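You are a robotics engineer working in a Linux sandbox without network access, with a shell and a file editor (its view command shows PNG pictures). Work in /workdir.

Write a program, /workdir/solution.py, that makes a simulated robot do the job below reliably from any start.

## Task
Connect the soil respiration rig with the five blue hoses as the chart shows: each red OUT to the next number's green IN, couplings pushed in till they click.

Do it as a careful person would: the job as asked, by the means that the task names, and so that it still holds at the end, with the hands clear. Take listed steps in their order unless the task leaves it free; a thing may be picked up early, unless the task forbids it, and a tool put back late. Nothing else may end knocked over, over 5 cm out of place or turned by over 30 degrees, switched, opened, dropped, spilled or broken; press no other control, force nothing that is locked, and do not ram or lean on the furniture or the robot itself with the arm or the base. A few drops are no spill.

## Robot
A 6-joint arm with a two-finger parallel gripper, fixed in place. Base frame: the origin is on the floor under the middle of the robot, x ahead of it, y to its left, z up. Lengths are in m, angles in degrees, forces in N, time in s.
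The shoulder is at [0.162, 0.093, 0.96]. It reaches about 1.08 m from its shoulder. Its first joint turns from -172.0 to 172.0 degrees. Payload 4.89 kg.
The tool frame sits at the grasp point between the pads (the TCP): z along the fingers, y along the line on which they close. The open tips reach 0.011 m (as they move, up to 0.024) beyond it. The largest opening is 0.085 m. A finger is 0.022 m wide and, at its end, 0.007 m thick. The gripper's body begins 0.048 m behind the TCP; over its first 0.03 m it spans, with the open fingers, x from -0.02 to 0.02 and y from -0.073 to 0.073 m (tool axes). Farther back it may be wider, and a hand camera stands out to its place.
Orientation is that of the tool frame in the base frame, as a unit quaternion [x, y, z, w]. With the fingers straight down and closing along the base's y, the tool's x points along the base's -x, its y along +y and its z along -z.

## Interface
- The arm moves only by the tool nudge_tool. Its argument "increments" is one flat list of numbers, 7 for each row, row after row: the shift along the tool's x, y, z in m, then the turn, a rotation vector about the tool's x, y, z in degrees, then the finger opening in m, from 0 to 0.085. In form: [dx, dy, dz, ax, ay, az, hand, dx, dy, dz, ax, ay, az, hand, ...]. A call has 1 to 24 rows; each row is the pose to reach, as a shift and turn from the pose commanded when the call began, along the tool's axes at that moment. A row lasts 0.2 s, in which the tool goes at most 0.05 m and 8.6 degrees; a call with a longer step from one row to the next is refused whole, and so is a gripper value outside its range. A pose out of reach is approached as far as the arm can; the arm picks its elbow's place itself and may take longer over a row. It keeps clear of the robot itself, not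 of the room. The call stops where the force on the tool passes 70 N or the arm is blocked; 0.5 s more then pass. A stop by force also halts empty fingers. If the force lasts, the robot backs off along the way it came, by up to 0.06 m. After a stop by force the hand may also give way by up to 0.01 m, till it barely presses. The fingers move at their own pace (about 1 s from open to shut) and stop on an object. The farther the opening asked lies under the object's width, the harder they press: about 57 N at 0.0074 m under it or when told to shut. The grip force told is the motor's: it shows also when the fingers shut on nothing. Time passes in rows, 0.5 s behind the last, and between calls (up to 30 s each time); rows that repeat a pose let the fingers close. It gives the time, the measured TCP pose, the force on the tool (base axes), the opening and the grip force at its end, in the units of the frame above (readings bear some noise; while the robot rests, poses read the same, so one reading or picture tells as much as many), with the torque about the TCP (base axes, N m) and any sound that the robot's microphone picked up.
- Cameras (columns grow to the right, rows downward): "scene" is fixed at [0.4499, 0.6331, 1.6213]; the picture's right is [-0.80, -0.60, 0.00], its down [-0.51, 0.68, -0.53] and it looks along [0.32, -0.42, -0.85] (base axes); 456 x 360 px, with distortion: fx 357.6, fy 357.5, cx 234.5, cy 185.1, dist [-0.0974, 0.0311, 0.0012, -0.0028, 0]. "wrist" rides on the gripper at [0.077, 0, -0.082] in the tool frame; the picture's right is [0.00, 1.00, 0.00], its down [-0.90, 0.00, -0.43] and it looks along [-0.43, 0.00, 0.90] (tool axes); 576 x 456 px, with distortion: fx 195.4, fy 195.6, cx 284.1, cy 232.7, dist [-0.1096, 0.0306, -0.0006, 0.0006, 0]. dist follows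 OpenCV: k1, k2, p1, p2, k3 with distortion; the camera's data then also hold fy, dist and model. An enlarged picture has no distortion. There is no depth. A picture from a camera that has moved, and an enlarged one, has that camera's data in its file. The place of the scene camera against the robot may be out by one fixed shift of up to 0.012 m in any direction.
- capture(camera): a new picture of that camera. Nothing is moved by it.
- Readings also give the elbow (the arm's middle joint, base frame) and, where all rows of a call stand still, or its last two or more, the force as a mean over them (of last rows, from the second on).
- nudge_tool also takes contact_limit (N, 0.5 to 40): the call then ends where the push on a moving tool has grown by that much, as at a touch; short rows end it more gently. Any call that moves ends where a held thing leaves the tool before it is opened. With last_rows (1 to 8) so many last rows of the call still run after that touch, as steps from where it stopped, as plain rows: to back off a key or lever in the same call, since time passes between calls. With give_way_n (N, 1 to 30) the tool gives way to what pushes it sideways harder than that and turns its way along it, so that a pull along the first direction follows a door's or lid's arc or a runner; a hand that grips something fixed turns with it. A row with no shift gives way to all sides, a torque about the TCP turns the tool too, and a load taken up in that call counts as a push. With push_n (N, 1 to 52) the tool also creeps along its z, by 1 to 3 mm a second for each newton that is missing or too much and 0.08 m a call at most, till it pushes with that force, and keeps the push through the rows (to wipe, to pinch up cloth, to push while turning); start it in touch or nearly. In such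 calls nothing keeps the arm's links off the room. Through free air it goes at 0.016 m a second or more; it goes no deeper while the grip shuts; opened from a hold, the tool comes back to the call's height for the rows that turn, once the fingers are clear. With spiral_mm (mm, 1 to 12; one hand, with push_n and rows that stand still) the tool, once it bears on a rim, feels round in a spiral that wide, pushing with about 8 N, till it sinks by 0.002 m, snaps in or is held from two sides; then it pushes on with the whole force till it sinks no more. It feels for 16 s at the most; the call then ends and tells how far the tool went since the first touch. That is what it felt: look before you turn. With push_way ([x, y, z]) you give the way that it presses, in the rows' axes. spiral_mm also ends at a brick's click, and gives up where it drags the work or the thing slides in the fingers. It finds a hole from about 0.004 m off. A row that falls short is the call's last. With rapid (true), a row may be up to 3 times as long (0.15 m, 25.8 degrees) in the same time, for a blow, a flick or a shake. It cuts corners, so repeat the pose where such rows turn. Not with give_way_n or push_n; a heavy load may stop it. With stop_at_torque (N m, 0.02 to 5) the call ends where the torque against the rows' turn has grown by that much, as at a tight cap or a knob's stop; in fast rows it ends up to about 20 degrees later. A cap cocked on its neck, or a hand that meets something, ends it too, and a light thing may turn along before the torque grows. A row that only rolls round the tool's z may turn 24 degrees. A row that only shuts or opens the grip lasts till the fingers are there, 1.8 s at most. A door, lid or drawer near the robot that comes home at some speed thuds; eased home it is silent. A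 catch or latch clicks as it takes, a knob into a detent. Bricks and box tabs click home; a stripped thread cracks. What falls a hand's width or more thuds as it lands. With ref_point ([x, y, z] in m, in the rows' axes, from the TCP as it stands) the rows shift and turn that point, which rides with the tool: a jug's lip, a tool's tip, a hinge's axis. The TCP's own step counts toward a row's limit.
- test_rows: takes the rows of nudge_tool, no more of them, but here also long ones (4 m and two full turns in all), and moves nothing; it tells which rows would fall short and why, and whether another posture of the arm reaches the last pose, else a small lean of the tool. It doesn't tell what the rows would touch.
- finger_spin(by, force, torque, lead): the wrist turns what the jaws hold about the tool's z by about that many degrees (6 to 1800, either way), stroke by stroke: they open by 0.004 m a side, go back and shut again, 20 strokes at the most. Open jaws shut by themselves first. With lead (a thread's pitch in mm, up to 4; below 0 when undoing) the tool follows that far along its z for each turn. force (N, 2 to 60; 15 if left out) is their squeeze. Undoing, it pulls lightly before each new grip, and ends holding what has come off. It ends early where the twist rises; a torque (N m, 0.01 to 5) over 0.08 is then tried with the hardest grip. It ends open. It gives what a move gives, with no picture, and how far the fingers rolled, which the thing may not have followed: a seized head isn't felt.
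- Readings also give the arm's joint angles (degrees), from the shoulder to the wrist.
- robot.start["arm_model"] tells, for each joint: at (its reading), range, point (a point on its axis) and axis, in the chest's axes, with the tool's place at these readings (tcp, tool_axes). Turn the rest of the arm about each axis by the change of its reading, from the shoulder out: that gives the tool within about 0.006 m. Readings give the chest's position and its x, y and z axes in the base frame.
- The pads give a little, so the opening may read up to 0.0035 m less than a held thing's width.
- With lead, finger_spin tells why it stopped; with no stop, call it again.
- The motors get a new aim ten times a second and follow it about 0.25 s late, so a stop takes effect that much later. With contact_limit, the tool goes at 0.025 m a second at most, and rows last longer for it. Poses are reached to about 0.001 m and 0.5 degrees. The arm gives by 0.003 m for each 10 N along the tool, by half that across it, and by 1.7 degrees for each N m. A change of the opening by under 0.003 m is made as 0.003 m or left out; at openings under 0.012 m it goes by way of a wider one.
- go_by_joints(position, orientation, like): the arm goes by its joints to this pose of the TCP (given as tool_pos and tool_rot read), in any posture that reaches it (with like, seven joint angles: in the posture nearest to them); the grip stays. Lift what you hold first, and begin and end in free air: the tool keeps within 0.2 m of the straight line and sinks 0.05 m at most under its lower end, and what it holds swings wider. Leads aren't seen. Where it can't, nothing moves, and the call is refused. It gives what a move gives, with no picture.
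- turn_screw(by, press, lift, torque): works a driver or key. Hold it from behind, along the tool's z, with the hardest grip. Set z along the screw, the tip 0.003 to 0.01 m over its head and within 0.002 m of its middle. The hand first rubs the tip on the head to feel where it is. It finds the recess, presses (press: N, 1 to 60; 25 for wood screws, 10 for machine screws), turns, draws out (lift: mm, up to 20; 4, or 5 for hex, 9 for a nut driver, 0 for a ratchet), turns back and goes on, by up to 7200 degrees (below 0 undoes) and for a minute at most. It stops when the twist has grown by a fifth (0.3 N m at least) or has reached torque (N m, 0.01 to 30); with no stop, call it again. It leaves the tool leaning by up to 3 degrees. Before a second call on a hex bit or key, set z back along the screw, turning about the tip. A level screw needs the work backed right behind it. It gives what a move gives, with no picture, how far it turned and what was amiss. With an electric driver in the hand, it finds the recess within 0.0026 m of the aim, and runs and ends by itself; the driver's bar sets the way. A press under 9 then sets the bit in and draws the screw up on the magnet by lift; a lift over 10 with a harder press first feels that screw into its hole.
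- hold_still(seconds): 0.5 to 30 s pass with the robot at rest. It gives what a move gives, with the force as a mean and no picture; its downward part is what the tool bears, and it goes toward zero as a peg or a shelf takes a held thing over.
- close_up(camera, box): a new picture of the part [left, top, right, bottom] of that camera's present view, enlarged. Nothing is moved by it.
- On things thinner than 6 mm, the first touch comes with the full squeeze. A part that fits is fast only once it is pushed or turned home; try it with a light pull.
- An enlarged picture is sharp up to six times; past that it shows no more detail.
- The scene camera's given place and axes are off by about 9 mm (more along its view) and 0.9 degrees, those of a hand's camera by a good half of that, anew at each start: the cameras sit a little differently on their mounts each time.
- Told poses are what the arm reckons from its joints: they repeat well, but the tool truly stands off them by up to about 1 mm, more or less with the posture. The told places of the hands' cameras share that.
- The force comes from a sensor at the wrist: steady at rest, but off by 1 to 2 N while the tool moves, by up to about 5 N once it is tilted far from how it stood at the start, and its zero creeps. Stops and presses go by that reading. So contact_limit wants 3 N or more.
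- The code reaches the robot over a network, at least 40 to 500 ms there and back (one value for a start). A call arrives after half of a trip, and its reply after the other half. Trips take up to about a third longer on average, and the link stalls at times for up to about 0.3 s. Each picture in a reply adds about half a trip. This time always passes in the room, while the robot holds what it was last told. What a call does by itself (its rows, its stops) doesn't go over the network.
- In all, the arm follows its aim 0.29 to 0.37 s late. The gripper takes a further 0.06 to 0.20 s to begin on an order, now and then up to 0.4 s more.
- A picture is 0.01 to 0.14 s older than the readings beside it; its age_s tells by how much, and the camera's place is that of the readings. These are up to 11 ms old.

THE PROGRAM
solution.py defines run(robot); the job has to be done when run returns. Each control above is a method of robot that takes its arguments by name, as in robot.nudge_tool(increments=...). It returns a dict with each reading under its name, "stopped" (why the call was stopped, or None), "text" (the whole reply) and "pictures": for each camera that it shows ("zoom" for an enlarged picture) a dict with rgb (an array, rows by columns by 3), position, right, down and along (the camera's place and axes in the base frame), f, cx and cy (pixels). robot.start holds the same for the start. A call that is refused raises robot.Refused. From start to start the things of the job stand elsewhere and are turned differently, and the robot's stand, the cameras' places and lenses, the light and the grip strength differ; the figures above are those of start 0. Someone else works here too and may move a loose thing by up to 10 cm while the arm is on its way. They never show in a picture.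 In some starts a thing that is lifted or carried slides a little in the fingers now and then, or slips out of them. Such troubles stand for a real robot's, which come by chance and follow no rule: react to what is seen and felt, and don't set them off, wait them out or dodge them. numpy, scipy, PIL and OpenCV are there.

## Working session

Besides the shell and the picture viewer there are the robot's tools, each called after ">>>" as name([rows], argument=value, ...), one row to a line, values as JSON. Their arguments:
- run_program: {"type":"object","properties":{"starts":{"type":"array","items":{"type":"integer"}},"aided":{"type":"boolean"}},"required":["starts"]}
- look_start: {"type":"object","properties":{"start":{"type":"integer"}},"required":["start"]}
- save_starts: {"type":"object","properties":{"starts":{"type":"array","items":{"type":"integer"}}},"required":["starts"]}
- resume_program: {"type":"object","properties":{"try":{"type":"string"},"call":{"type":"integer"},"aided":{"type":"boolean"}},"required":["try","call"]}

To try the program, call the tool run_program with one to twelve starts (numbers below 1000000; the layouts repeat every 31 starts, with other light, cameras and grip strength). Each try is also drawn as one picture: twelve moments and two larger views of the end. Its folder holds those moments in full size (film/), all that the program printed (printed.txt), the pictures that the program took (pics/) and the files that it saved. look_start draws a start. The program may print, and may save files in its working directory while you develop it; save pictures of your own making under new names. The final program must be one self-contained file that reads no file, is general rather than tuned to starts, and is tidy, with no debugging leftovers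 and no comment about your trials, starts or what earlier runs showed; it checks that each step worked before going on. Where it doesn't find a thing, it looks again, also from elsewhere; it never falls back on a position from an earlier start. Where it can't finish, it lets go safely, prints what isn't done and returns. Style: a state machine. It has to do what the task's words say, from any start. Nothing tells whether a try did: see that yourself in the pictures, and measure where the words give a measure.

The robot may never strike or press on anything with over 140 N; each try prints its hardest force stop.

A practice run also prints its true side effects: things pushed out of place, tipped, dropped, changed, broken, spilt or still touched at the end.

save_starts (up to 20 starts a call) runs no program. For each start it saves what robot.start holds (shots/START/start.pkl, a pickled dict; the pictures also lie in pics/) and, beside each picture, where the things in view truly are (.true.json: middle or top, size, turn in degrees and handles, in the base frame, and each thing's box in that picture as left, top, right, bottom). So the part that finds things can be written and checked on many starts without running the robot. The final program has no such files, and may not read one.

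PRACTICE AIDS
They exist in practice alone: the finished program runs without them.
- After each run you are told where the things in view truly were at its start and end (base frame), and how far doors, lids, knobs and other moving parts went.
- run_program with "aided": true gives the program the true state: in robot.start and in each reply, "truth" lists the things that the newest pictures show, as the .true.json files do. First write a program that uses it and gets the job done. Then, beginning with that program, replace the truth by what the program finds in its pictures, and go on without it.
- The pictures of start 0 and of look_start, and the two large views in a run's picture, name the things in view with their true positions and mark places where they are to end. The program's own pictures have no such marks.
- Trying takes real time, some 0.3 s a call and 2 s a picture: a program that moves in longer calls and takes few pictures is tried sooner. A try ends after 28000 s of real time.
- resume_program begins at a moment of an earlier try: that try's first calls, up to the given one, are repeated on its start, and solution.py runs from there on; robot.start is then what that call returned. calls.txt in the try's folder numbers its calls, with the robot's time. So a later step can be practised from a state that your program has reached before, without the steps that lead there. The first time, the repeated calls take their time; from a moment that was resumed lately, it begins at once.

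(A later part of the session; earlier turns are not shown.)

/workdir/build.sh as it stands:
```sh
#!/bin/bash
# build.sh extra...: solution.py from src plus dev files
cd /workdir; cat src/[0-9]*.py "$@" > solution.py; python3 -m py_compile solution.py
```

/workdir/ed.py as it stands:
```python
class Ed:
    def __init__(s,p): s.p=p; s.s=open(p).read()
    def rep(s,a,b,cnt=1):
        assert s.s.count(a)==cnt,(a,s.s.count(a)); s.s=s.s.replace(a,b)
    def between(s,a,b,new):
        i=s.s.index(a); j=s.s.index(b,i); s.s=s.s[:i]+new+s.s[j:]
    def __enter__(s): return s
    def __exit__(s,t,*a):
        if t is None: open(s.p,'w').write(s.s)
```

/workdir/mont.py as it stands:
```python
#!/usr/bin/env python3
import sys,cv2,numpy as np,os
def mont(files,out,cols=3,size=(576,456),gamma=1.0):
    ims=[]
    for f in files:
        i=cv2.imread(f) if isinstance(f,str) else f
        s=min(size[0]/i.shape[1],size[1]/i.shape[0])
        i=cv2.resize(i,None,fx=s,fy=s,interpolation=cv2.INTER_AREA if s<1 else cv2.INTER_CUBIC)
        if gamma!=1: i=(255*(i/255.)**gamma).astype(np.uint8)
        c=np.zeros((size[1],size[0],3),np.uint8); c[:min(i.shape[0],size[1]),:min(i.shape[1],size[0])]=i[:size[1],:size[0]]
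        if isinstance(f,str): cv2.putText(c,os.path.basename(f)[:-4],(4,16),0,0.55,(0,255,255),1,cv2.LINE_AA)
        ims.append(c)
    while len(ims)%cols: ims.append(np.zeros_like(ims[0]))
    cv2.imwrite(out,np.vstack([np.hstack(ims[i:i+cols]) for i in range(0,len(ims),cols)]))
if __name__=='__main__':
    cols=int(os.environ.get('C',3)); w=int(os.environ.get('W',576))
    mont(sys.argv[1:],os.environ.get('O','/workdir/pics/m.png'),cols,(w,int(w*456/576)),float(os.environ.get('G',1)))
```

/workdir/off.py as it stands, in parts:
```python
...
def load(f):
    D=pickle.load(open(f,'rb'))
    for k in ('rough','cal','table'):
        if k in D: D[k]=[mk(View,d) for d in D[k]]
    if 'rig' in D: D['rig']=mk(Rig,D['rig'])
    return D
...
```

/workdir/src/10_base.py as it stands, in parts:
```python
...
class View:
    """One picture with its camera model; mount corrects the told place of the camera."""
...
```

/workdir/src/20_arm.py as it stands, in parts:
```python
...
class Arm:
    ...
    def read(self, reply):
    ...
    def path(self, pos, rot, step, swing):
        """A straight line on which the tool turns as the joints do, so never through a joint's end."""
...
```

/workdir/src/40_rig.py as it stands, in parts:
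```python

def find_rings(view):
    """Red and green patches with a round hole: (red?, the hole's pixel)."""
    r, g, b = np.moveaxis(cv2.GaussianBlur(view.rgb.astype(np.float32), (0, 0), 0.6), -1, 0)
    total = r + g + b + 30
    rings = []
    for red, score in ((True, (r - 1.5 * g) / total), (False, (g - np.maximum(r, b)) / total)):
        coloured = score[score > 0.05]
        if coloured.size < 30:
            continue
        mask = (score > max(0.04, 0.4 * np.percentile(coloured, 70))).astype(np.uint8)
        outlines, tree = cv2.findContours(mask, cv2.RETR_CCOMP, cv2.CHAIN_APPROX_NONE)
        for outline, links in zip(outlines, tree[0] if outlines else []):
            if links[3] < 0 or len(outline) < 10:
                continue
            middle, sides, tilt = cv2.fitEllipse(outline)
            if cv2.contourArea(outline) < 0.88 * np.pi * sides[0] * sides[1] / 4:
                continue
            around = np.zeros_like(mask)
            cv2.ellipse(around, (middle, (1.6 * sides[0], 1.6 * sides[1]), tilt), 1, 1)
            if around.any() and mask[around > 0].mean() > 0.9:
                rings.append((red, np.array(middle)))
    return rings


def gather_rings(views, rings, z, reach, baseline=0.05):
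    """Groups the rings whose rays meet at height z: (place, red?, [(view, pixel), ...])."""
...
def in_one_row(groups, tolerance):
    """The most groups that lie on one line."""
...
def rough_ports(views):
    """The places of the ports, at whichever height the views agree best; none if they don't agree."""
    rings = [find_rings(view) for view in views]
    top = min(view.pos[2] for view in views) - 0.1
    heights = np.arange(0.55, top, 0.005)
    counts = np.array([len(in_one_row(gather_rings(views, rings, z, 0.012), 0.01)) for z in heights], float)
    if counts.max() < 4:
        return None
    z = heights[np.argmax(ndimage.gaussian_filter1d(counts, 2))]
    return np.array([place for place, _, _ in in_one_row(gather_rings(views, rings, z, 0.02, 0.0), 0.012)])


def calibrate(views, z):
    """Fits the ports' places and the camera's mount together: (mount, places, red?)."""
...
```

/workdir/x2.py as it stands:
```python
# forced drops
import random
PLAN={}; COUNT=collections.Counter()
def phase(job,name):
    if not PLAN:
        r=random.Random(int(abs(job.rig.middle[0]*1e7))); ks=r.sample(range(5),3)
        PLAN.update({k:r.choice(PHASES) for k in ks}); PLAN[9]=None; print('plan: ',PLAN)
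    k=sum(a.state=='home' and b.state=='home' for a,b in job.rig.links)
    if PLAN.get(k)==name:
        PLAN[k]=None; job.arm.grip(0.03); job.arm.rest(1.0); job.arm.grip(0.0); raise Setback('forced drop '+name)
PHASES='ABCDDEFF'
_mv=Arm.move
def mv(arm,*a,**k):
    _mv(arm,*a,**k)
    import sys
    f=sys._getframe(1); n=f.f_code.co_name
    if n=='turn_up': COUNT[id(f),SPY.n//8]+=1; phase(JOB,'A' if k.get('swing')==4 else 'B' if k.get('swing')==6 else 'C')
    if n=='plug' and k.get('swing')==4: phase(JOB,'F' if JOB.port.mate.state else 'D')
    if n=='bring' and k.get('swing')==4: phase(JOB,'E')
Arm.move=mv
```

View /workdir/pics/m.png

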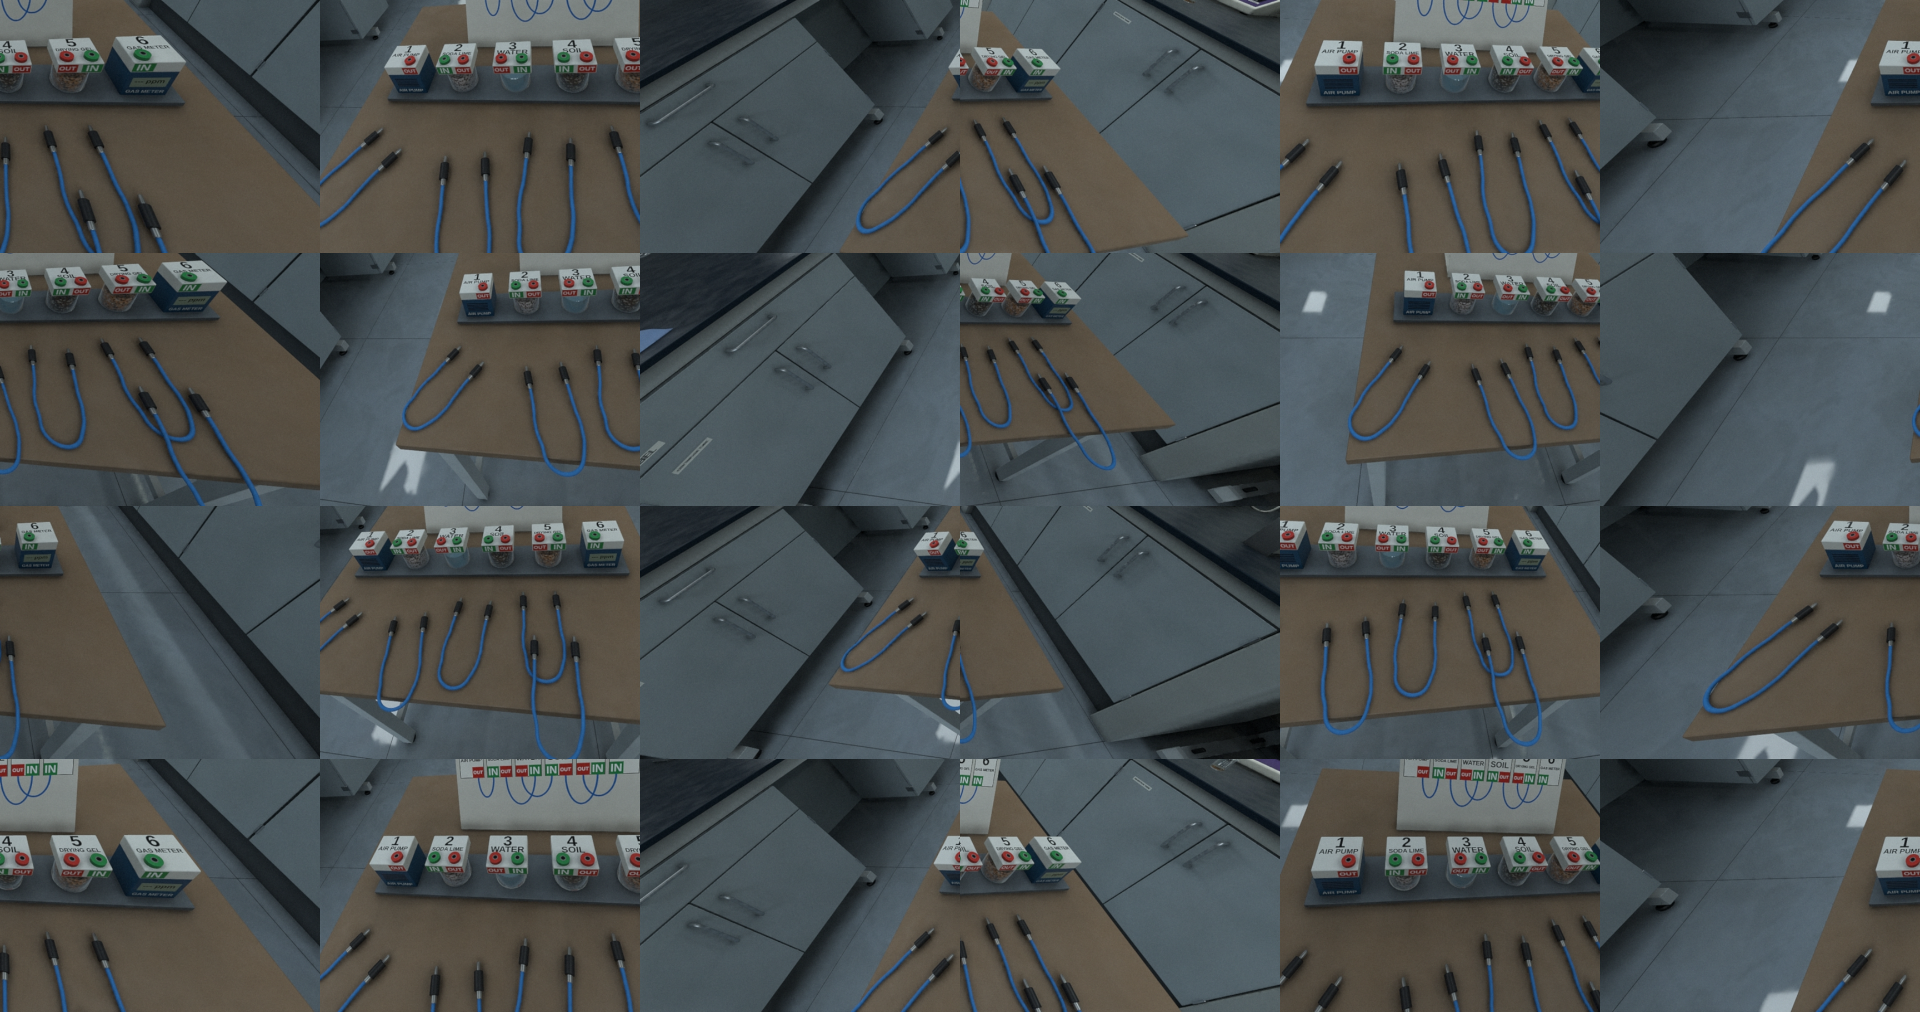

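```bash
cd /workdir && cat > t18.py <<'E'
from off import *
import json,sys
def loadview(f):
    d=json.load(open(f[:-4]+'.json')); d['rgb']=cv2.imread(f)[...,::-1]
    return View(d)
if __name__=='__main__':
    for d in sorted(glob.glob('runs/0[23]*')):
        fs=sorted(glob.glob(d+'/pics/*_zoom.png'))[:6]
        if not open(d+'/log.txt').read().startswith('FIND_RIG call 1 '): continue
        V=[loadview(f) for f in fs]
        R=[find_rings(v) for v in V]
        p=rough_ports(V)
        print(d,[ (sum(r for r,_ in x),sum(not r for r,_ in x)) for x in R],None if p is None else (len(p),p.mean(0)), int(np.mean([v.rgb.mean() for v in V])))
E
cat runs/035_start50/pics/005_zoom.json | head -c 600; echo; python3 t18.py 2>&1 | tail -50
```

```text
{"position": [0.5501, 0.0998, 1.1998], "right": [-0.1371, 0.9775, 0.1603], "down": [0.6097, -0.0443, 0.7914], "along": [0.7807, 0.2061, -0.5899], "f": 459.8, "cx": 278.2, "cy": 403.3, "age_s": 0.052}
runs/020_start10 [(1, 2), (4, 4), (1, 1), (1, 2), (4, 4), (2, 1)] (10, array([0.7604, 0.204 , 0.845 ])) 78
runs/020_start17 [(0, 2), (3, 5), (0, 0), (0, 1), (4, 5), (2, 1)] (10, array([0.8685, 0.245 , 0.85  ])) 69
runs/020_start3 [(1, 2), (4, 3), (0, 1), (1, 2), (5, 4), (1, 0)] (10, array([0.7654, 0.1509, 0.845 ])) 73
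runs/020_start6 [(0, 1), (2, 5), (1, 1), (0, 1), (3, 4), (3, 1)] (10, array([0.812 , 0.3034, 0.855 ])) 74
runs/021_start10 [(1, 2), (4, 4), (1, 1), (1, 2), (4, 4), (2, 1)] (10, array([0.7604, 0.2041, 0.845 ])) 78
runs/021_start17 [(0, 2), (3, 5), (1, 1), (0, 1), (4, 5), (2, 1)] (10, array([0.8686, 0.2449, 0.85  ])) 69
runs/021_start3 [(1, 2), (4, 3), (0, 1), (1, 2), (5, 4), (1, 0)] (10, array([0.7654, 0.1509, 0.845 ])) 73
runs/021_start6 [(0, 1), (2, 5), (1, 1), (0, 1), (3, 4), (3, 1)] (10, array([0.812 , 0.3034, 0.855 ])) 73
runs/022_start3 [(1, 2), (4, 3), (0, 1), (1, 2), (5, 4), (1, 0)] (10, array([0.7654, 0.1509, 0.845 ])) 73
runs/022_start6 [(0, 1), (3, 5), (1, 1), (0, 1), (3, 4), (3, 1)] (10, array([0.812 , 0.3034, 0.855 ])) 74
Traceback (most recent call last):
  File "/workdir/t18.py", line 9, in <module>
    if not open(d+'/log.txt').read().startswith('FIND_RIG call 1 '): continue
           ~~~~^^^^^^^^^^^^^^
FileNotFoundError: [Errno 2] No such file or directory: 'runs/023_start6/log.txt'
```

```bash
cd /workdir && sed -i "s#if not open(d+'/log.txt').read().startswith('FIND_RIG call 1 '): continue#if not __import__('os').path.exists(d+'/log.txt') or not open(d+'/log.txt').read().startswith('FIND_RIG call 1 '): continue#; s#glob.glob('runs/0\[23\]\*')#glob.glob('runs/029*')+glob.glob('runs/03*')#" t18.py && python3 t18.py 2>&1 | tail -50
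python3 - <<'E'
import cv2,numpy as np
i=cv2.imread('/workdir/runs/035_start50/pics/005_zoom.png')[::-1,::-1]
c=i[60:200,90:576]
c=cv2.resize(c,None,fx=3.5,fy=3.5,interpolation=cv2.INTER_CUBIC)
cv2.imwrite('/workdir/pics/m.png',c)
E
```

```text
runs/029_start11 [(1, 2), (4, 4), (1, 1), (1, 2), (4, 4), (2, 1)] (10, array([0.7632, 0.2007, 0.845 ])) 81
runs/029_start12 [(1, 2), (4, 4), (2, 1), (1, 2), (4, 4), (2, 1)] (10, array([0.7597, 0.1945, 0.85  ])) 87
runs/029_start4 [(1, 2), (4, 4), (0, 1), (1, 2), (4, 5), (1, 1)] (10, array([0.8077, 0.1981, 0.85  ])) 76
runs/029_start7 [(1, 2), (3, 4), (0, 1), (1, 2), (3, 5), (2, 1)] (10, array([0.8085, 0.1959, 0.84  ])) 72
runs/029_start8 [(0, 1), (3, 5), (0, 1), (0, 1), (2, 4), (3, 1)] (10, array([0.8074, 0.3053, 0.845 ])) 101
runs/029_start9 [(0, 2), (2, 3), (0, 0), (0, 0), (3, 4), (1, 0)] (9, array([0.9128, 0.104 , 0.85  ])) 93
runs/030_start13 [(1, 2), (4, 4), (0, 0), (0, 1), (4, 4), (1, 0)] (10, array([0.9165, 0.1438, 0.85  ])) 80
runs/030_start14 [(1, 2), (4, 3), (0, 0), (1, 1), (4, 4), (1, 0)] (10, array([0.8133, 0.1441, 0.845 ])) 83
runs/030_start15 [(1, 2), (3, 3), (1, 0), (1, 2), (4, 4), (1, 0)] (10, array([0.8594, 0.1396, 0.845 ])) 73
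runs/030_start16 [(1, 2), (3, 4), (0, 1), (1, 2), (3, 5), (2, 1)] (10, array([0.8125, 0.2044, 0.845 ])) 82
runs/030_start18 [(1, 2), (4, 4), (1, 0), (0, 1), (5, 4), (1, 0)] (10, array([0.9147, 0.1498, 0.845 ])) 79
runs/030_start19 [(1, 2), (2, 3), (0, 0), (0, 0), (3, 4), (0, 0)] (9, array([0.9094, 0.0824, 0.855 ])) 74
runs/032_start35 [(1, 2), (3, 4), (1, 1), (1, 2), (4, 5), (2, 1)] (10, array([0.813, 0.199, 0.845])) 90
runs/032_start40 [(2, 2), (4, 3), (0, 0), (0, 0), (3, 4), (1, 0)] (10, array([0.914 , 0.0942, 0.85  ])) 71
runs/032_start45 [(1, 2), (4, 3), (0, 0), (0, 2), (4, 4), (1, 0)] (10, array([0.8071, 0.1445, 0.85  ])) 85
runs/032_start49 [(0, 2), (4, 4), (1, 0), (1, 1), (3, 4), (1, 0)] (10, array([0.9094, 0.1481, 0.845 ])) 61
runs/035_start33 [(1, 2), (4, 3), (0, 1), (1, 2), (3, 4), (1, 1)] (10, array([0.7596, 0.1539, 0.845 ])) 87
runs/035_start38 [(1, 2), (4, 4), (0, 1), (1, 2), (3, 5), (1, 1)] (10, array([0.8051, 0.1952, 0.84  ])) 76
runs/035_start39 [(0, 1), (3, 5), (2, 1), (0, 1), (3, 4), (3, 1)] (10, array([0.8044, 0.2974, 0.84  ])) 87
runs/035_start43 [(1, 2), (4, 4), (2, 1), (1, 2), (4, 4), (2, 1)] (10, array([0.7601, 0.2002, 0.845 ])) 111
runs/035_start44 [(0, 2), (2, 4), (0, 0), (0, 0), (2, 4), (0, 0)] (8, array([0.9022, 0.1272, 0.84  ])) 107
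runs/035_start50 [(1, 2), (1, 3), (0, 0), (0, 0), (1, 3), (1, 0)] None 77
```

View /workdir/pics/m.png

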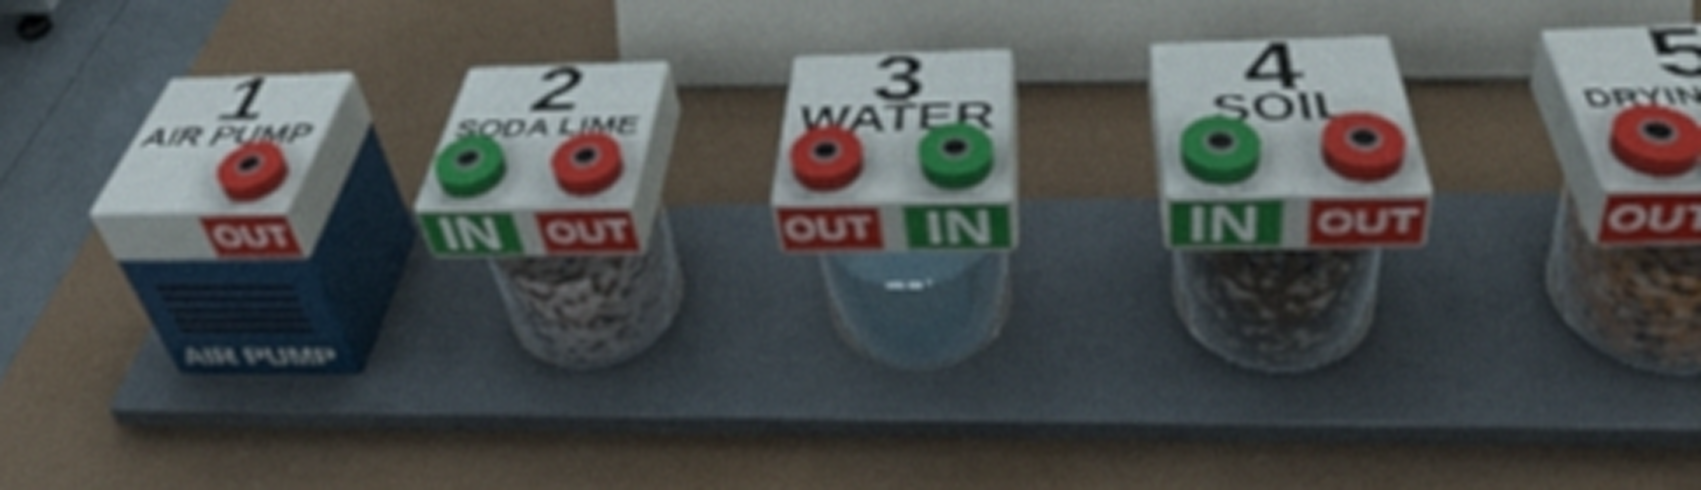

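```bash
cd /workdir && cat > t19.py <<'E'
from t18 import *
import os
def fr(view,share,oval):
    r, g, b = np.moveaxis(cv2.GaussianBlur(view.rgb.astype(np.float32), (0, 0), 0.6), -1, 0)
    total = r + g + b + 30
    rings = []
    for red, score in ((True, (r - 1.5 * g) / total), (False, (g - np.maximum(r, b)) / total)):
        coloured = score[score > 0.05]
        if coloured.size < 30: continue
        mask = (score > max(0.04, 0.4 * np.percentile(coloured, 70))).astype(np.uint8)
        outlines, tree = cv2.findContours(mask, cv2.RETR_CCOMP, cv2.CHAIN_APPROX_NONE)
        for outline, links in zip(outlines, tree[0] if outlines else []):
            if links[3] < 0 or len(outline) < 10: continue
            middle, sides, tilt = cv2.fitEllipse(outline)
            if cv2.contourArea(outline) < oval * np.pi * sides[0] * sides[1] / 4: continue
            around = np.zeros_like(mask)
            cv2.ellipse(around, (middle, (1.6 * sides[0], 1.6 * sides[1]), tilt), 1, 1)
            if around.any() and mask[around > 0].mean() > share: rings.append((red, np.array(middle)))
    return rings
import off
for d in sorted(glob.glob('runs/029*')+glob.glob('runs/03*')):
    if not os.path.exists(d+'/log.txt') or not open(d+'/log.txt').read().startswith('FIND_RIG call 1 '): continue
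    fs=sorted(glob.glob(d+'/pics/*_zoom.png'))[:24 if d.endswith('50') else 6]
    for k in range(0,len(fs),6):
        V=[loadview(f) for f in fs[k:k+6]]
        out=[]
        for share,oval in ((0.9,0.88),(0.75,0.88),(0.6,0.88),(0.6,0.8)):
            off.find_rings=lambda v:fr(v,share,oval)
            p=rough_ports(V)
            out.append('%2d %s'%(sum(len(fr(v,share,oval)) for v in V),None if p is None else '%d %s'%(len(p),p.mean(0).round(3))))
        print(d[5:],' | '.join(out))
E
python3 t19.py
```

```text
029_start11 27 10 [0.763 0.201 0.845] | 30 10 [0.763 0.201 0.845] | 38 10 [0.76  0.201 0.85 ] | 40 10 [0.76  0.201 0.85 ]
029_start12 28 10 [0.76  0.195 0.85 ] | 29 10 [0.76  0.194 0.85 ] | 31 10 [0.76  0.194 0.85 ] | 31 10 [0.76  0.194 0.85 ]
029_start4 26 10 [0.808 0.198 0.85 ] | 27 10 [0.808 0.198 0.85 ] | 32 10 [0.808 0.198 0.85 ] | 32 10 [0.808 0.198 0.85 ]
029_start7 25 10 [0.809 0.196 0.84 ] | 28 10 [0.805 0.196 0.845] | 35 10 [0.805 0.196 0.845] | 35 10 [0.805 0.196 0.845]
029_start8 21 10 [0.807 0.305 0.845] | 24 10 [0.807 0.305 0.845] | 27 10 [0.807 0.305 0.845] | 27 10 [0.807 0.305 0.845]
029_start9 15 9 [0.913 0.104 0.85 ] | 23 10 [0.913 0.095 0.85 ] | 23 10 [0.913 0.095 0.85 ] | 23 10 [0.913 0.095 0.85 ]
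030_start13 21 10 [0.916 0.144 0.85 ] | 25 10 [0.917 0.144 0.85 ] | 29 10 [0.917 0.144 0.85 ] | 30 10 [0.917 0.143 0.85 ]
030_start14 21 10 [0.813 0.144 0.845] | 23 10 [0.813 0.144 0.845] | 24 10 [0.813 0.144 0.845] | 25 10 [0.813 0.144 0.845]
030_start15 22 10 [0.859 0.14  0.845] | 24 10 [0.859 0.14  0.845] | 32 10 [0.859 0.139 0.845] | 32 10 [0.859 0.139 0.845]
030_start16 25 10 [0.813 0.204 0.845] | 28 10 [0.812 0.204 0.845] | 29 10 [0.812 0.204 0.845] | 29 10 [0.812 0.204 0.845]
030_start18 23 10 [0.915 0.15  0.845] | 25 10 [0.915 0.15  0.845] | 25 10 [0.915 0.15  0.845] | 25 10 [0.915 0.15  0.845]
030_start19 15 9 [0.909 0.082 0.855] | 22 10 [0.909 0.099 0.855] | 27 10 [0.909 0.099 0.855] | 27 10 [0.909 0.099 0.855]
032_start35 27 10 [0.813 0.199 0.845] | 28 10 [0.813 0.199 0.845] | 32 10 [0.813 0.199 0.845] | 32 10 [0.813 0.199 0.845]
032_start40 19 10 [0.914 0.094 0.85 ] | 25 10 [0.914 0.094 0.85 ] | 33 10 [0.914 0.094 0.85 ] | 33 10 [0.914 0.094 0.85 ]
032_start45 21 10 [0.807 0.145 0.85 ] | 24 10 [0.807 0.144 0.85 ] | 26 10 [0.807 0.144 0.85 ] | 26 10 [0.807 0.144 0.85 ]
032_start49 21 10 [0.909 0.148 0.845] | 24 10 [0.909 0.148 0.845] | 25 10 [0.909 0.148 0.845] | 26 10 [0.909 0.148 0.845]
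035_start33 23 10 [0.76  0.154 0.845] | 26 10 [0.76  0.154 0.845] | 27 10 [0.76  0.154 0.845] | 27 10 [0.76  0.154 0.845]
035_start38 25 10 [0.805 0.195 0.84 ] | 30 10 [0.805 0.195 0.84 ] | 37 10 [0.805 0.195 0.84 ] | 37 10 [0.805 0.195 0.84 ]
035_start39 24 10 [0.804 0.297 0.84 ] | 24 10 [0.804 0.297 0.84 ] | 26 10 [0.804 0.297 0.84 ] | 26 10 [0.804 0.297 0.84 ]
035_start43 28 10 [0.76  0.2   0.845] | 36 10 [0.757 0.2   0.85 ] | 41 10 [0.757 0.2   0.85 ] | 44 10 [0.757 0.2   0.85 ]
035_start44 14 8 [0.902 0.127 0.84 ] | 22 10 [0.902 0.152 0.84 ] | 24 10 [0.902 0.152 0.84 ] | 24 10 [0.902 0.152 0.84 ]
035_start50 12 None | 19 10 [0.914 0.096 0.85 ] | 21 10 [0.914 0.096 0.85 ] | 21 10 [0.914 0.096 0.85 ]
035_start50 12 None | 16 None | 16 None | 19 10 [0.915 0.094 0.85 ]
035_start50 14 None | 17 10 [0.92  0.098 0.845] | 21 10 [0.914 0.097 0.85 ] | 21 10 [0.914 0.097 0.85 ]
035_start50 21 10 [0.914 0.096 0.85 ] | 22 10 [0.914 0.096 0.85 ] | 25 10 [0.913 0.096 0.85 ] | 25 10 [0.913 0.096 0.85 ]
```

```bash
cd /workdir && python3 - <<'E'
from ed import Ed
with Ed('src/40_rig.py') as e:
    e.rep('''def find_rings(view):
    """Red and green patches with a round hole: (red?, the hole's pixel)."""''','''def find_rings(view, roundness=0.88, closed=0.9):
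    """Red and green patches with a round hole: (red?, the hole's pixel)."""''')
    e.rep("< 0.88 * np.pi * sides[0]","< roundness * np.pi * sides[0]")
    e.rep("mask[around > 0].mean() > 0.9:","mask[around > 0].mean() > closed:")
    e.rep('''    rings = [find_rings(view) for view in views]
    top =''','''    rings = [find_rings(view, 0.8, 0.6) for view in views]
    top =''')
E
cat > t20.py <<'E'
from t18 import *
import os,off
def degrade(v,blur,gain,cast):
    im=v.rgb.astype(np.float32)
    if blur: im=cv2.GaussianBlur(im,(0,0),blur)
    im=im*gain*np.array(cast)+np.random.default_rng(1).normal(0,2,im.shape)*(blur>0)
    v.rgb=np.clip(im,0,255).astype(np.uint8); return v
for d in sorted(glob.glob('runs/032*')+glob.glob('runs/035*')):
    fs=sorted(glob.glob(d+'/pics/*_zoom.png')); k=18 if d.endswith('50') else 0
    out=[]; ref=None
    for blur,gain,cast in ((0,1,(1,1,1)),(0.9,0.8,(0.92,1,1.08)),(0.9,1.3,(1.08,1,0.92)),(1.3,0.6,(1,1,1))):
        V=[degrade(loadview(f),blur,gain,cast) for f in fs[:6]]
        p=rough_ports(V)
        V=[degrade(loadview(f),blur,gain,cast) for f in fs[k+6:k+20]]
        try:
            m,pl,reds=calibrate(V,0.847)
            g=in_one_row(gather_rings(V,[find_rings(v) for v in V],0.847,0.006,0),0.004)
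            pl=pl[np.argsort(pl[:,1])]
            if ref is None: ref=pl
            s='%d min%d tot%d d%.1f'%(len(pl),min(len(x[2]) for x in g),sum(len(x[2]) for x in g),np.abs(pl-ref).max()*1000 if len(pl)==10 else -1)
        except Setback as e: s=str(e)[:12]
        out.append('%s %s'%(None if p is None else len(p),s))
    print(d[5:],' | '.join(out))
E
python3 t20.py
```

```text
032_start35 10 10 min2 tot46 d0.0 | 10 10 min2 tot46 d0.1 | 10 10 min2 tot46 d0.0 | 10 10 min2 tot46 d0.1
032_start40 10 10 min2 tot46 d0.0 | 10 10 min2 tot45 d0.1 | 10 10 min2 tot46 d0.0 | 12 10 min2 tot46 d0.1
032_start45 10 10 min2 tot45 d0.0 | 10 10 min1 tot42 d0.1 | 10 10 min2 tot45 d0.0 | 10 10 min2 tot44 d0.1
032_start49 10 10 min1 tot43 d0.0 | 10 10 min1 tot41 d0.1 | 10 10 min2 tot45 d0.1 | 10 10 min1 tot43 d0.1
035_start33 10 10 min1 tot44 d0.0 | 10 10 min1 tot42 d0.1 | 10 10 min2 tot46 d0.1 | 10 10 min1 tot44 d0.1
035_start38 10 10 min2 tot46 d0.0 | 10 10 min1 tot42 d0.1 | 10 10 min2 tot46 d0.0 | 10 10 min1 tot43 d0.0
035_start39 10 10 min2 tot47 d0.0 | 10 10 min2 tot44 d0.1 | 10 10 min2 tot47 d0.1 | 10 10 min2 tot47 d0.1
035_start43 10 10 min2 tot46 d0.0 | 10 10 min2 tot46 d0.1 | 10 10 min2 tot46 d0.1 | 10 10 min2 tot46 d0.1
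035_start44 10 10 min2 tot45 d0.0 | 10 10 min1 tot40 d0.1 | 9 10 min1 tot45 d0.1 | 9 10 min1 tot44 d0.1
035_start50 10 10 min2 tot46 d0.0 | 10 10 min1 tot42 d0.1 | 10 10 min2 tot46 d0.1 | 10 10 min2 tot45 d0.1
```

```bash
cd /workdir && grep -h ": " runs/0[23]*/log.txt | grep -v plan | sed 's/row [0-9]*/row N/' | sort | uniq -c | sort -rn; grep -l "no longer" runs/*/log.txt; cat runs/035_start50/log.txt | grep -v "eased\|wiggle" | cut -c1-120 | sed -n 20,200p
```

```text
     32 PICK: the coupling is no longer where it was
     20 BRING: the fingers met something on their way
     18 RECOVER: the arm fell short of a pose
      9 Not done: OUT 3 to IN 4.
      9 Not done: OUT 2 to IN 3.
      7 Not done: OUT 4 to IN 5.
      5 PICK: the arm stopped in row N: the held thing left the tool
      5 Not done: OUT 1 to IN 2.
      4 Not done: OUT 5 to IN 6.
      4 FETCH: the coupling is no longer where it was
      3 TURN_UP: forced drop B
      3 PLUG: forced drop F
      3 PICK: the fingers do not hold a sleeve
      3 PICK: the coupling is out of reach
      3 FIND_RIG: no row Nof ports is seen
      2 PLUG: the arm stopped in row N: the force on the tool changed by as much as was asked
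      2 CHECK_SEAT: no coupling stands in OUT 4
      2 CHECK_SEAT: no coupling stands in IN 5
      1 TURN_UP: forced drop C
      1 TURN_UP: forced drop A
      1 SEARCH: no free coupling that can be taken is seen
      1 PRESS_HOME: the arm fell short of a pose
      1 PLUG: the tip did not find the bore of IN 6
      1 PLUG: the fingers do not hold a sleeve
      1 PLUG: the coupling is not seen in the fingers
      1 PLUG: forced drop D
      1 DRAW_OUT: the fingers met something on their way
      1 CHECK_SEAT: no coupling stands in OUT 2
      1 CHECK_SEAT: no coupling stands in IN 3
      1 CHECK_SEAT: no coupling stands in IN 2
      1 BRING: the coupling is no longer where it was
      1 BRING: the arm stopped in row N: the held thing left the tool
      1 BRING: forced drop E
runs/020_start10/log.txt
runs/020_start17/log.txt
runs/020_start3/log.txt
runs/020_start6/log.txt
runs/021_start3/log.txt
runs/021_start6/log.txt
runs/032_start40/log.txt
runs/032_start49/log.txt
  held 0.40 moved [ 0.4 -0.   0.3] lean 55 err [ 0.8  0.9 -0.2] t0/1
  press 15 -0.5  left [-0. -1. -1.]
  press 46 1.8 click left [0. 2. 2.]
CHECK_SEAT call 128 t 217
  rise 1 IN 2 0.0 [0.859]
FETCH call 129 t 217
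  grasp room 10.0 cost 0.5 belly [0.94 0.3  0.19] open 0.036
BRING call 135 t 227
  close 0.58 [0.873 0.34  0.798] [ 0.6  2.6 -0. ] t15/17
PLUG call 150 t 256
  held 0.40 moved [-0.4 -0.  -0.4] lean 45 err [1.5 1.2 0.2] t0/2
  press 15 -0.5  left [ 1. -0.  1.]
  press 46 3.7 click left [-2.  1.  2.]
CHECK_SEAT call 180 t 305
  rise 1 OUT 1 0.0 [0.859]
SURVEY call 181 t 305
  table 8 burden [-6, -6, -8, -8, -8, -8, 7, 7]
PICK call 194 t 323
  close 0.46 [0.789 0.133 0.746] [ 0.8  1.4 -1.9] t92/90
TURN_UP call 207 t 361
  held 0.46 moved [-0.4 -0.  -0.3] lean 55 err [ 0.6  1.5 -0.1] t0/3
CHOOSE_PORT call 213 t 377
  free end [ -1.  58. -67.] 0.43
PLUG call 222 t 394
  held 0.34 moved [ 0.8 -0.   0.6] lean 55 err [ 0.4  0.7 -0.8] t0/2
  press 15 -1.9  left [ 1.  2. -3.]
  press 46 1.9 click left [-3.  1. -1.]
CHECK_SEAT call 254 t 446
  rise 1 IN 3 -0.2 [0.859]
FETCH call 255 t 446
  grasp room 10.3 cost 1.0 belly [0.83 0.53 0.16] open 0.036
BRING call 261 t 456
  close 0.62 [0.866 0.173 0.799] [ 1.5  2.1 -0.3] t15/17
PLUG call 276 t 486
  held 0.40 moved [-0.4 -0.  -0.4] lean 45 err [0.9 1.1 0.6] t0/2
  press 15 -0.3  left [ 0. -2. -0.]
  press 46 3.9 click left [1. 1. 0.]
CHECK_SEAT call 304 t 531
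  rise 1 OUT 2 -0.2 [0.859]
SURVEY call 305 t 531
  table 6 burden [-5, -8, -5, -8, 6, 6]
PICK call 318 t 549
  close 0.46 [0.736 0.276 0.748] [ 0.   1.2 -0.4] t90/90
TURN_UP call 331 t 589
  held 0.44 moved [-0. -0. -0.] lean 55 err [-0.4  0.8  0.9] t0/2
CHOOSE_PORT call 337 t 606
  free end [ -5.  55. -62.] 0.32
PLUG call 346 t 623
  held 0.38 moved [0.8 0.  0.6] lean 55 err [ 0.5  0.5 -0.4] t0/2
  press 15 -1.4  left [ 1.  1. -1.]
  press 46 2.5 click left [-4.  2.  2.]
CHECK_SEAT call 375 t 671
  rise 1 IN 4 -0.2 [0.859]
FETCH call 376 t 671
  grasp room 16.7 cost 0.0 belly [0.97 0.04 0.24] open 0.036
BRING call 382 t 681
  close 0.67 [0.871 0.099 0.809] [ 2.1  1.4 -0.1] t14/17
PLUG call 397 t 710
  held 0.43 moved [0.4 0.  0.4] lean 44 err [1.9 0.7 0.3] t0/2
  press 15 -1.6  left [ 5.  0. -0.]
  press 46 3.7 click left [-0.  3.  2.]
CHECK_SEAT call 430 t 762
  rise 1 OUT 3 0.0 [0.859]
SURVEY call 431 t 762
  table 4 burden [-5, -5, 6, 6]
PICK call 444 t 780
  close 0.46 [ 0.703 -0.036  0.747] [ 0.7  1.6 -2.1] t86/87
TURN_UP call 457 t 816
  held 0.37 moved [-0.4  0.  -0.3] lean 55 err [ 1.6  1.1 -0.4] t0/7
CHOOSE_PORT call 463 t 833
  free end [  5.  56. -63.] 0.47
PLUG call 471 t 849
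  held 0.37 moved [0. 0. 0.] lean 55 err [ 1.7 -0.1 -0.6] t0/7
  press 15 4.8  left [ 1.  2. -1.]
  spiral [0.0018, 0.0036, -0.0048]  it sank and bears again, or call 486
  press 24 -0.1  left [ 0. -1. -2.]
  press 46 -1.1  left [-6.  0.  1.]
CHECK_SEAT call 511 t 924
  rise 2 IN 5 7.0 [0.865]
PRESS_HOME call 516 t 932
  press 52 4.5 click left [-2. -1. -0.]
CHECK_SEAT call 535 t 969
  rise 1 IN 5 0.5 [0.859]
FETCH call 536 t 969
  grasp room 10.2 cost 0.5 belly [0.94 0.29 0.2 ] open 0.036
BRING call 542 t 979
  close 0.58 [ 0.87  -0.059  0.801] [ 0.1  1.7 -0.1] t15/17
PLUG call 556 t 1008
  held 0.40 moved [-0.4  0.  -0.4] lean 45 err [0.9 1.  0.2] t0/3
  press 15 5.5  left [-1.  2.  2.]
  spiral [-0.0015, -0.0006, -0.002]  call 572
  press 24 -0.3  left [-2.  8.  9.]
  press 46 2.0 click left [5. 3. 6.]
CHECK_SEAT call 593 t 1082
  rise 1 OUT 4 0.0 [0.859]
SURVEY call 594 t 1082
  table 2 burden [-8, -8]
PICK call 607 t 1100
  close 0.46 [ 0.806 -0.015  0.746] [ 1.2  1.3 -1.6] t91/90
PICK: the arm stopped in row 6: the held thing left the tool
RECOVER call 621 t 1132
SURVEY call 624 t 1137
  table 2 burden [-8, -8]
PICK call 637 t 1157
  close 0.47 [ 0.809 -0.087  0.748] [ 0.5  1.3 -0.4] t91/90
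TURN_UP call 650 t 1190
  held 0.46 moved [-0.4 -0.  -0.3] lean 55 err [ 0.4  0.4 -0.1] t0/2
CHOOSE_PORT call 656 t 1206
  free end [  8. -55. -66.] 0.39
PLUG call 665 t 1221
  held 0.41 moved [-0.4  0.  -0.3] lean 55 err [1.  0.6 0.4] t0/2
  press 15 -0.4  left [ 3. -2. -0.]
  press 46 3.1 click left [-2.  1.  0.]
CHECK_SEAT call 694 t 1269
  rise 1 OUT 5 0.3 [0.859]
FETCH call 695 t 1269
  grasp room 3.0 cost 0.5 belly [0.95 0.21 0.21] open 0.036
BRING call 701 t 1280
  close 0.54 [ 0.891 -0.106  0.794] [2.  1.5 0.1] t15/17
PLUG call 716 t 1309
  held 0.41 moved [-0.7  0.  -0.7] lean 45 err [ 2.1  0.9 -0. ] t0/3
  press 15 -1.1  left [ 0. -2.  0.]
  press 46 6.8  left [-1.  4.  1.]
CHECK_SEAT call 750 t 1362
  rise 2 IN 6 3.5 [0.862]
PRESS_HOME call 755 t 1369
  press 52 8.6 click left [ 2.  2. -1.]
CHECK_SEAT call 771 t 1400
  rise 1 IN 6 -0.2 [0.859]
LAST_LOOK call 772 t 1400
  rise 2 OUT 5 -0.2 [0.859]
  rise 2 IN 5 0.0 [0.859, 0.859]
  rise 2 IN 6 -0.2 [0.859]
  rise 2 OUT 3 -0.2 [0.859]
  rise 2 IN 3 0.0 [0.859, 0.859]
  rise 2 IN 4 0.0 [0.859]
  rise 2 OUT 4 -0.2 [0.859]
  rise 2 OUT 1 -0.2 [0.859]
  rise 2 IN 2 0.0 [0.859]
  rise 2 OUT 2 0.0 [0.859]
```

```bash
cd /workdir && ./build.sh dev.py x2.py
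```

```text
(no output)
```

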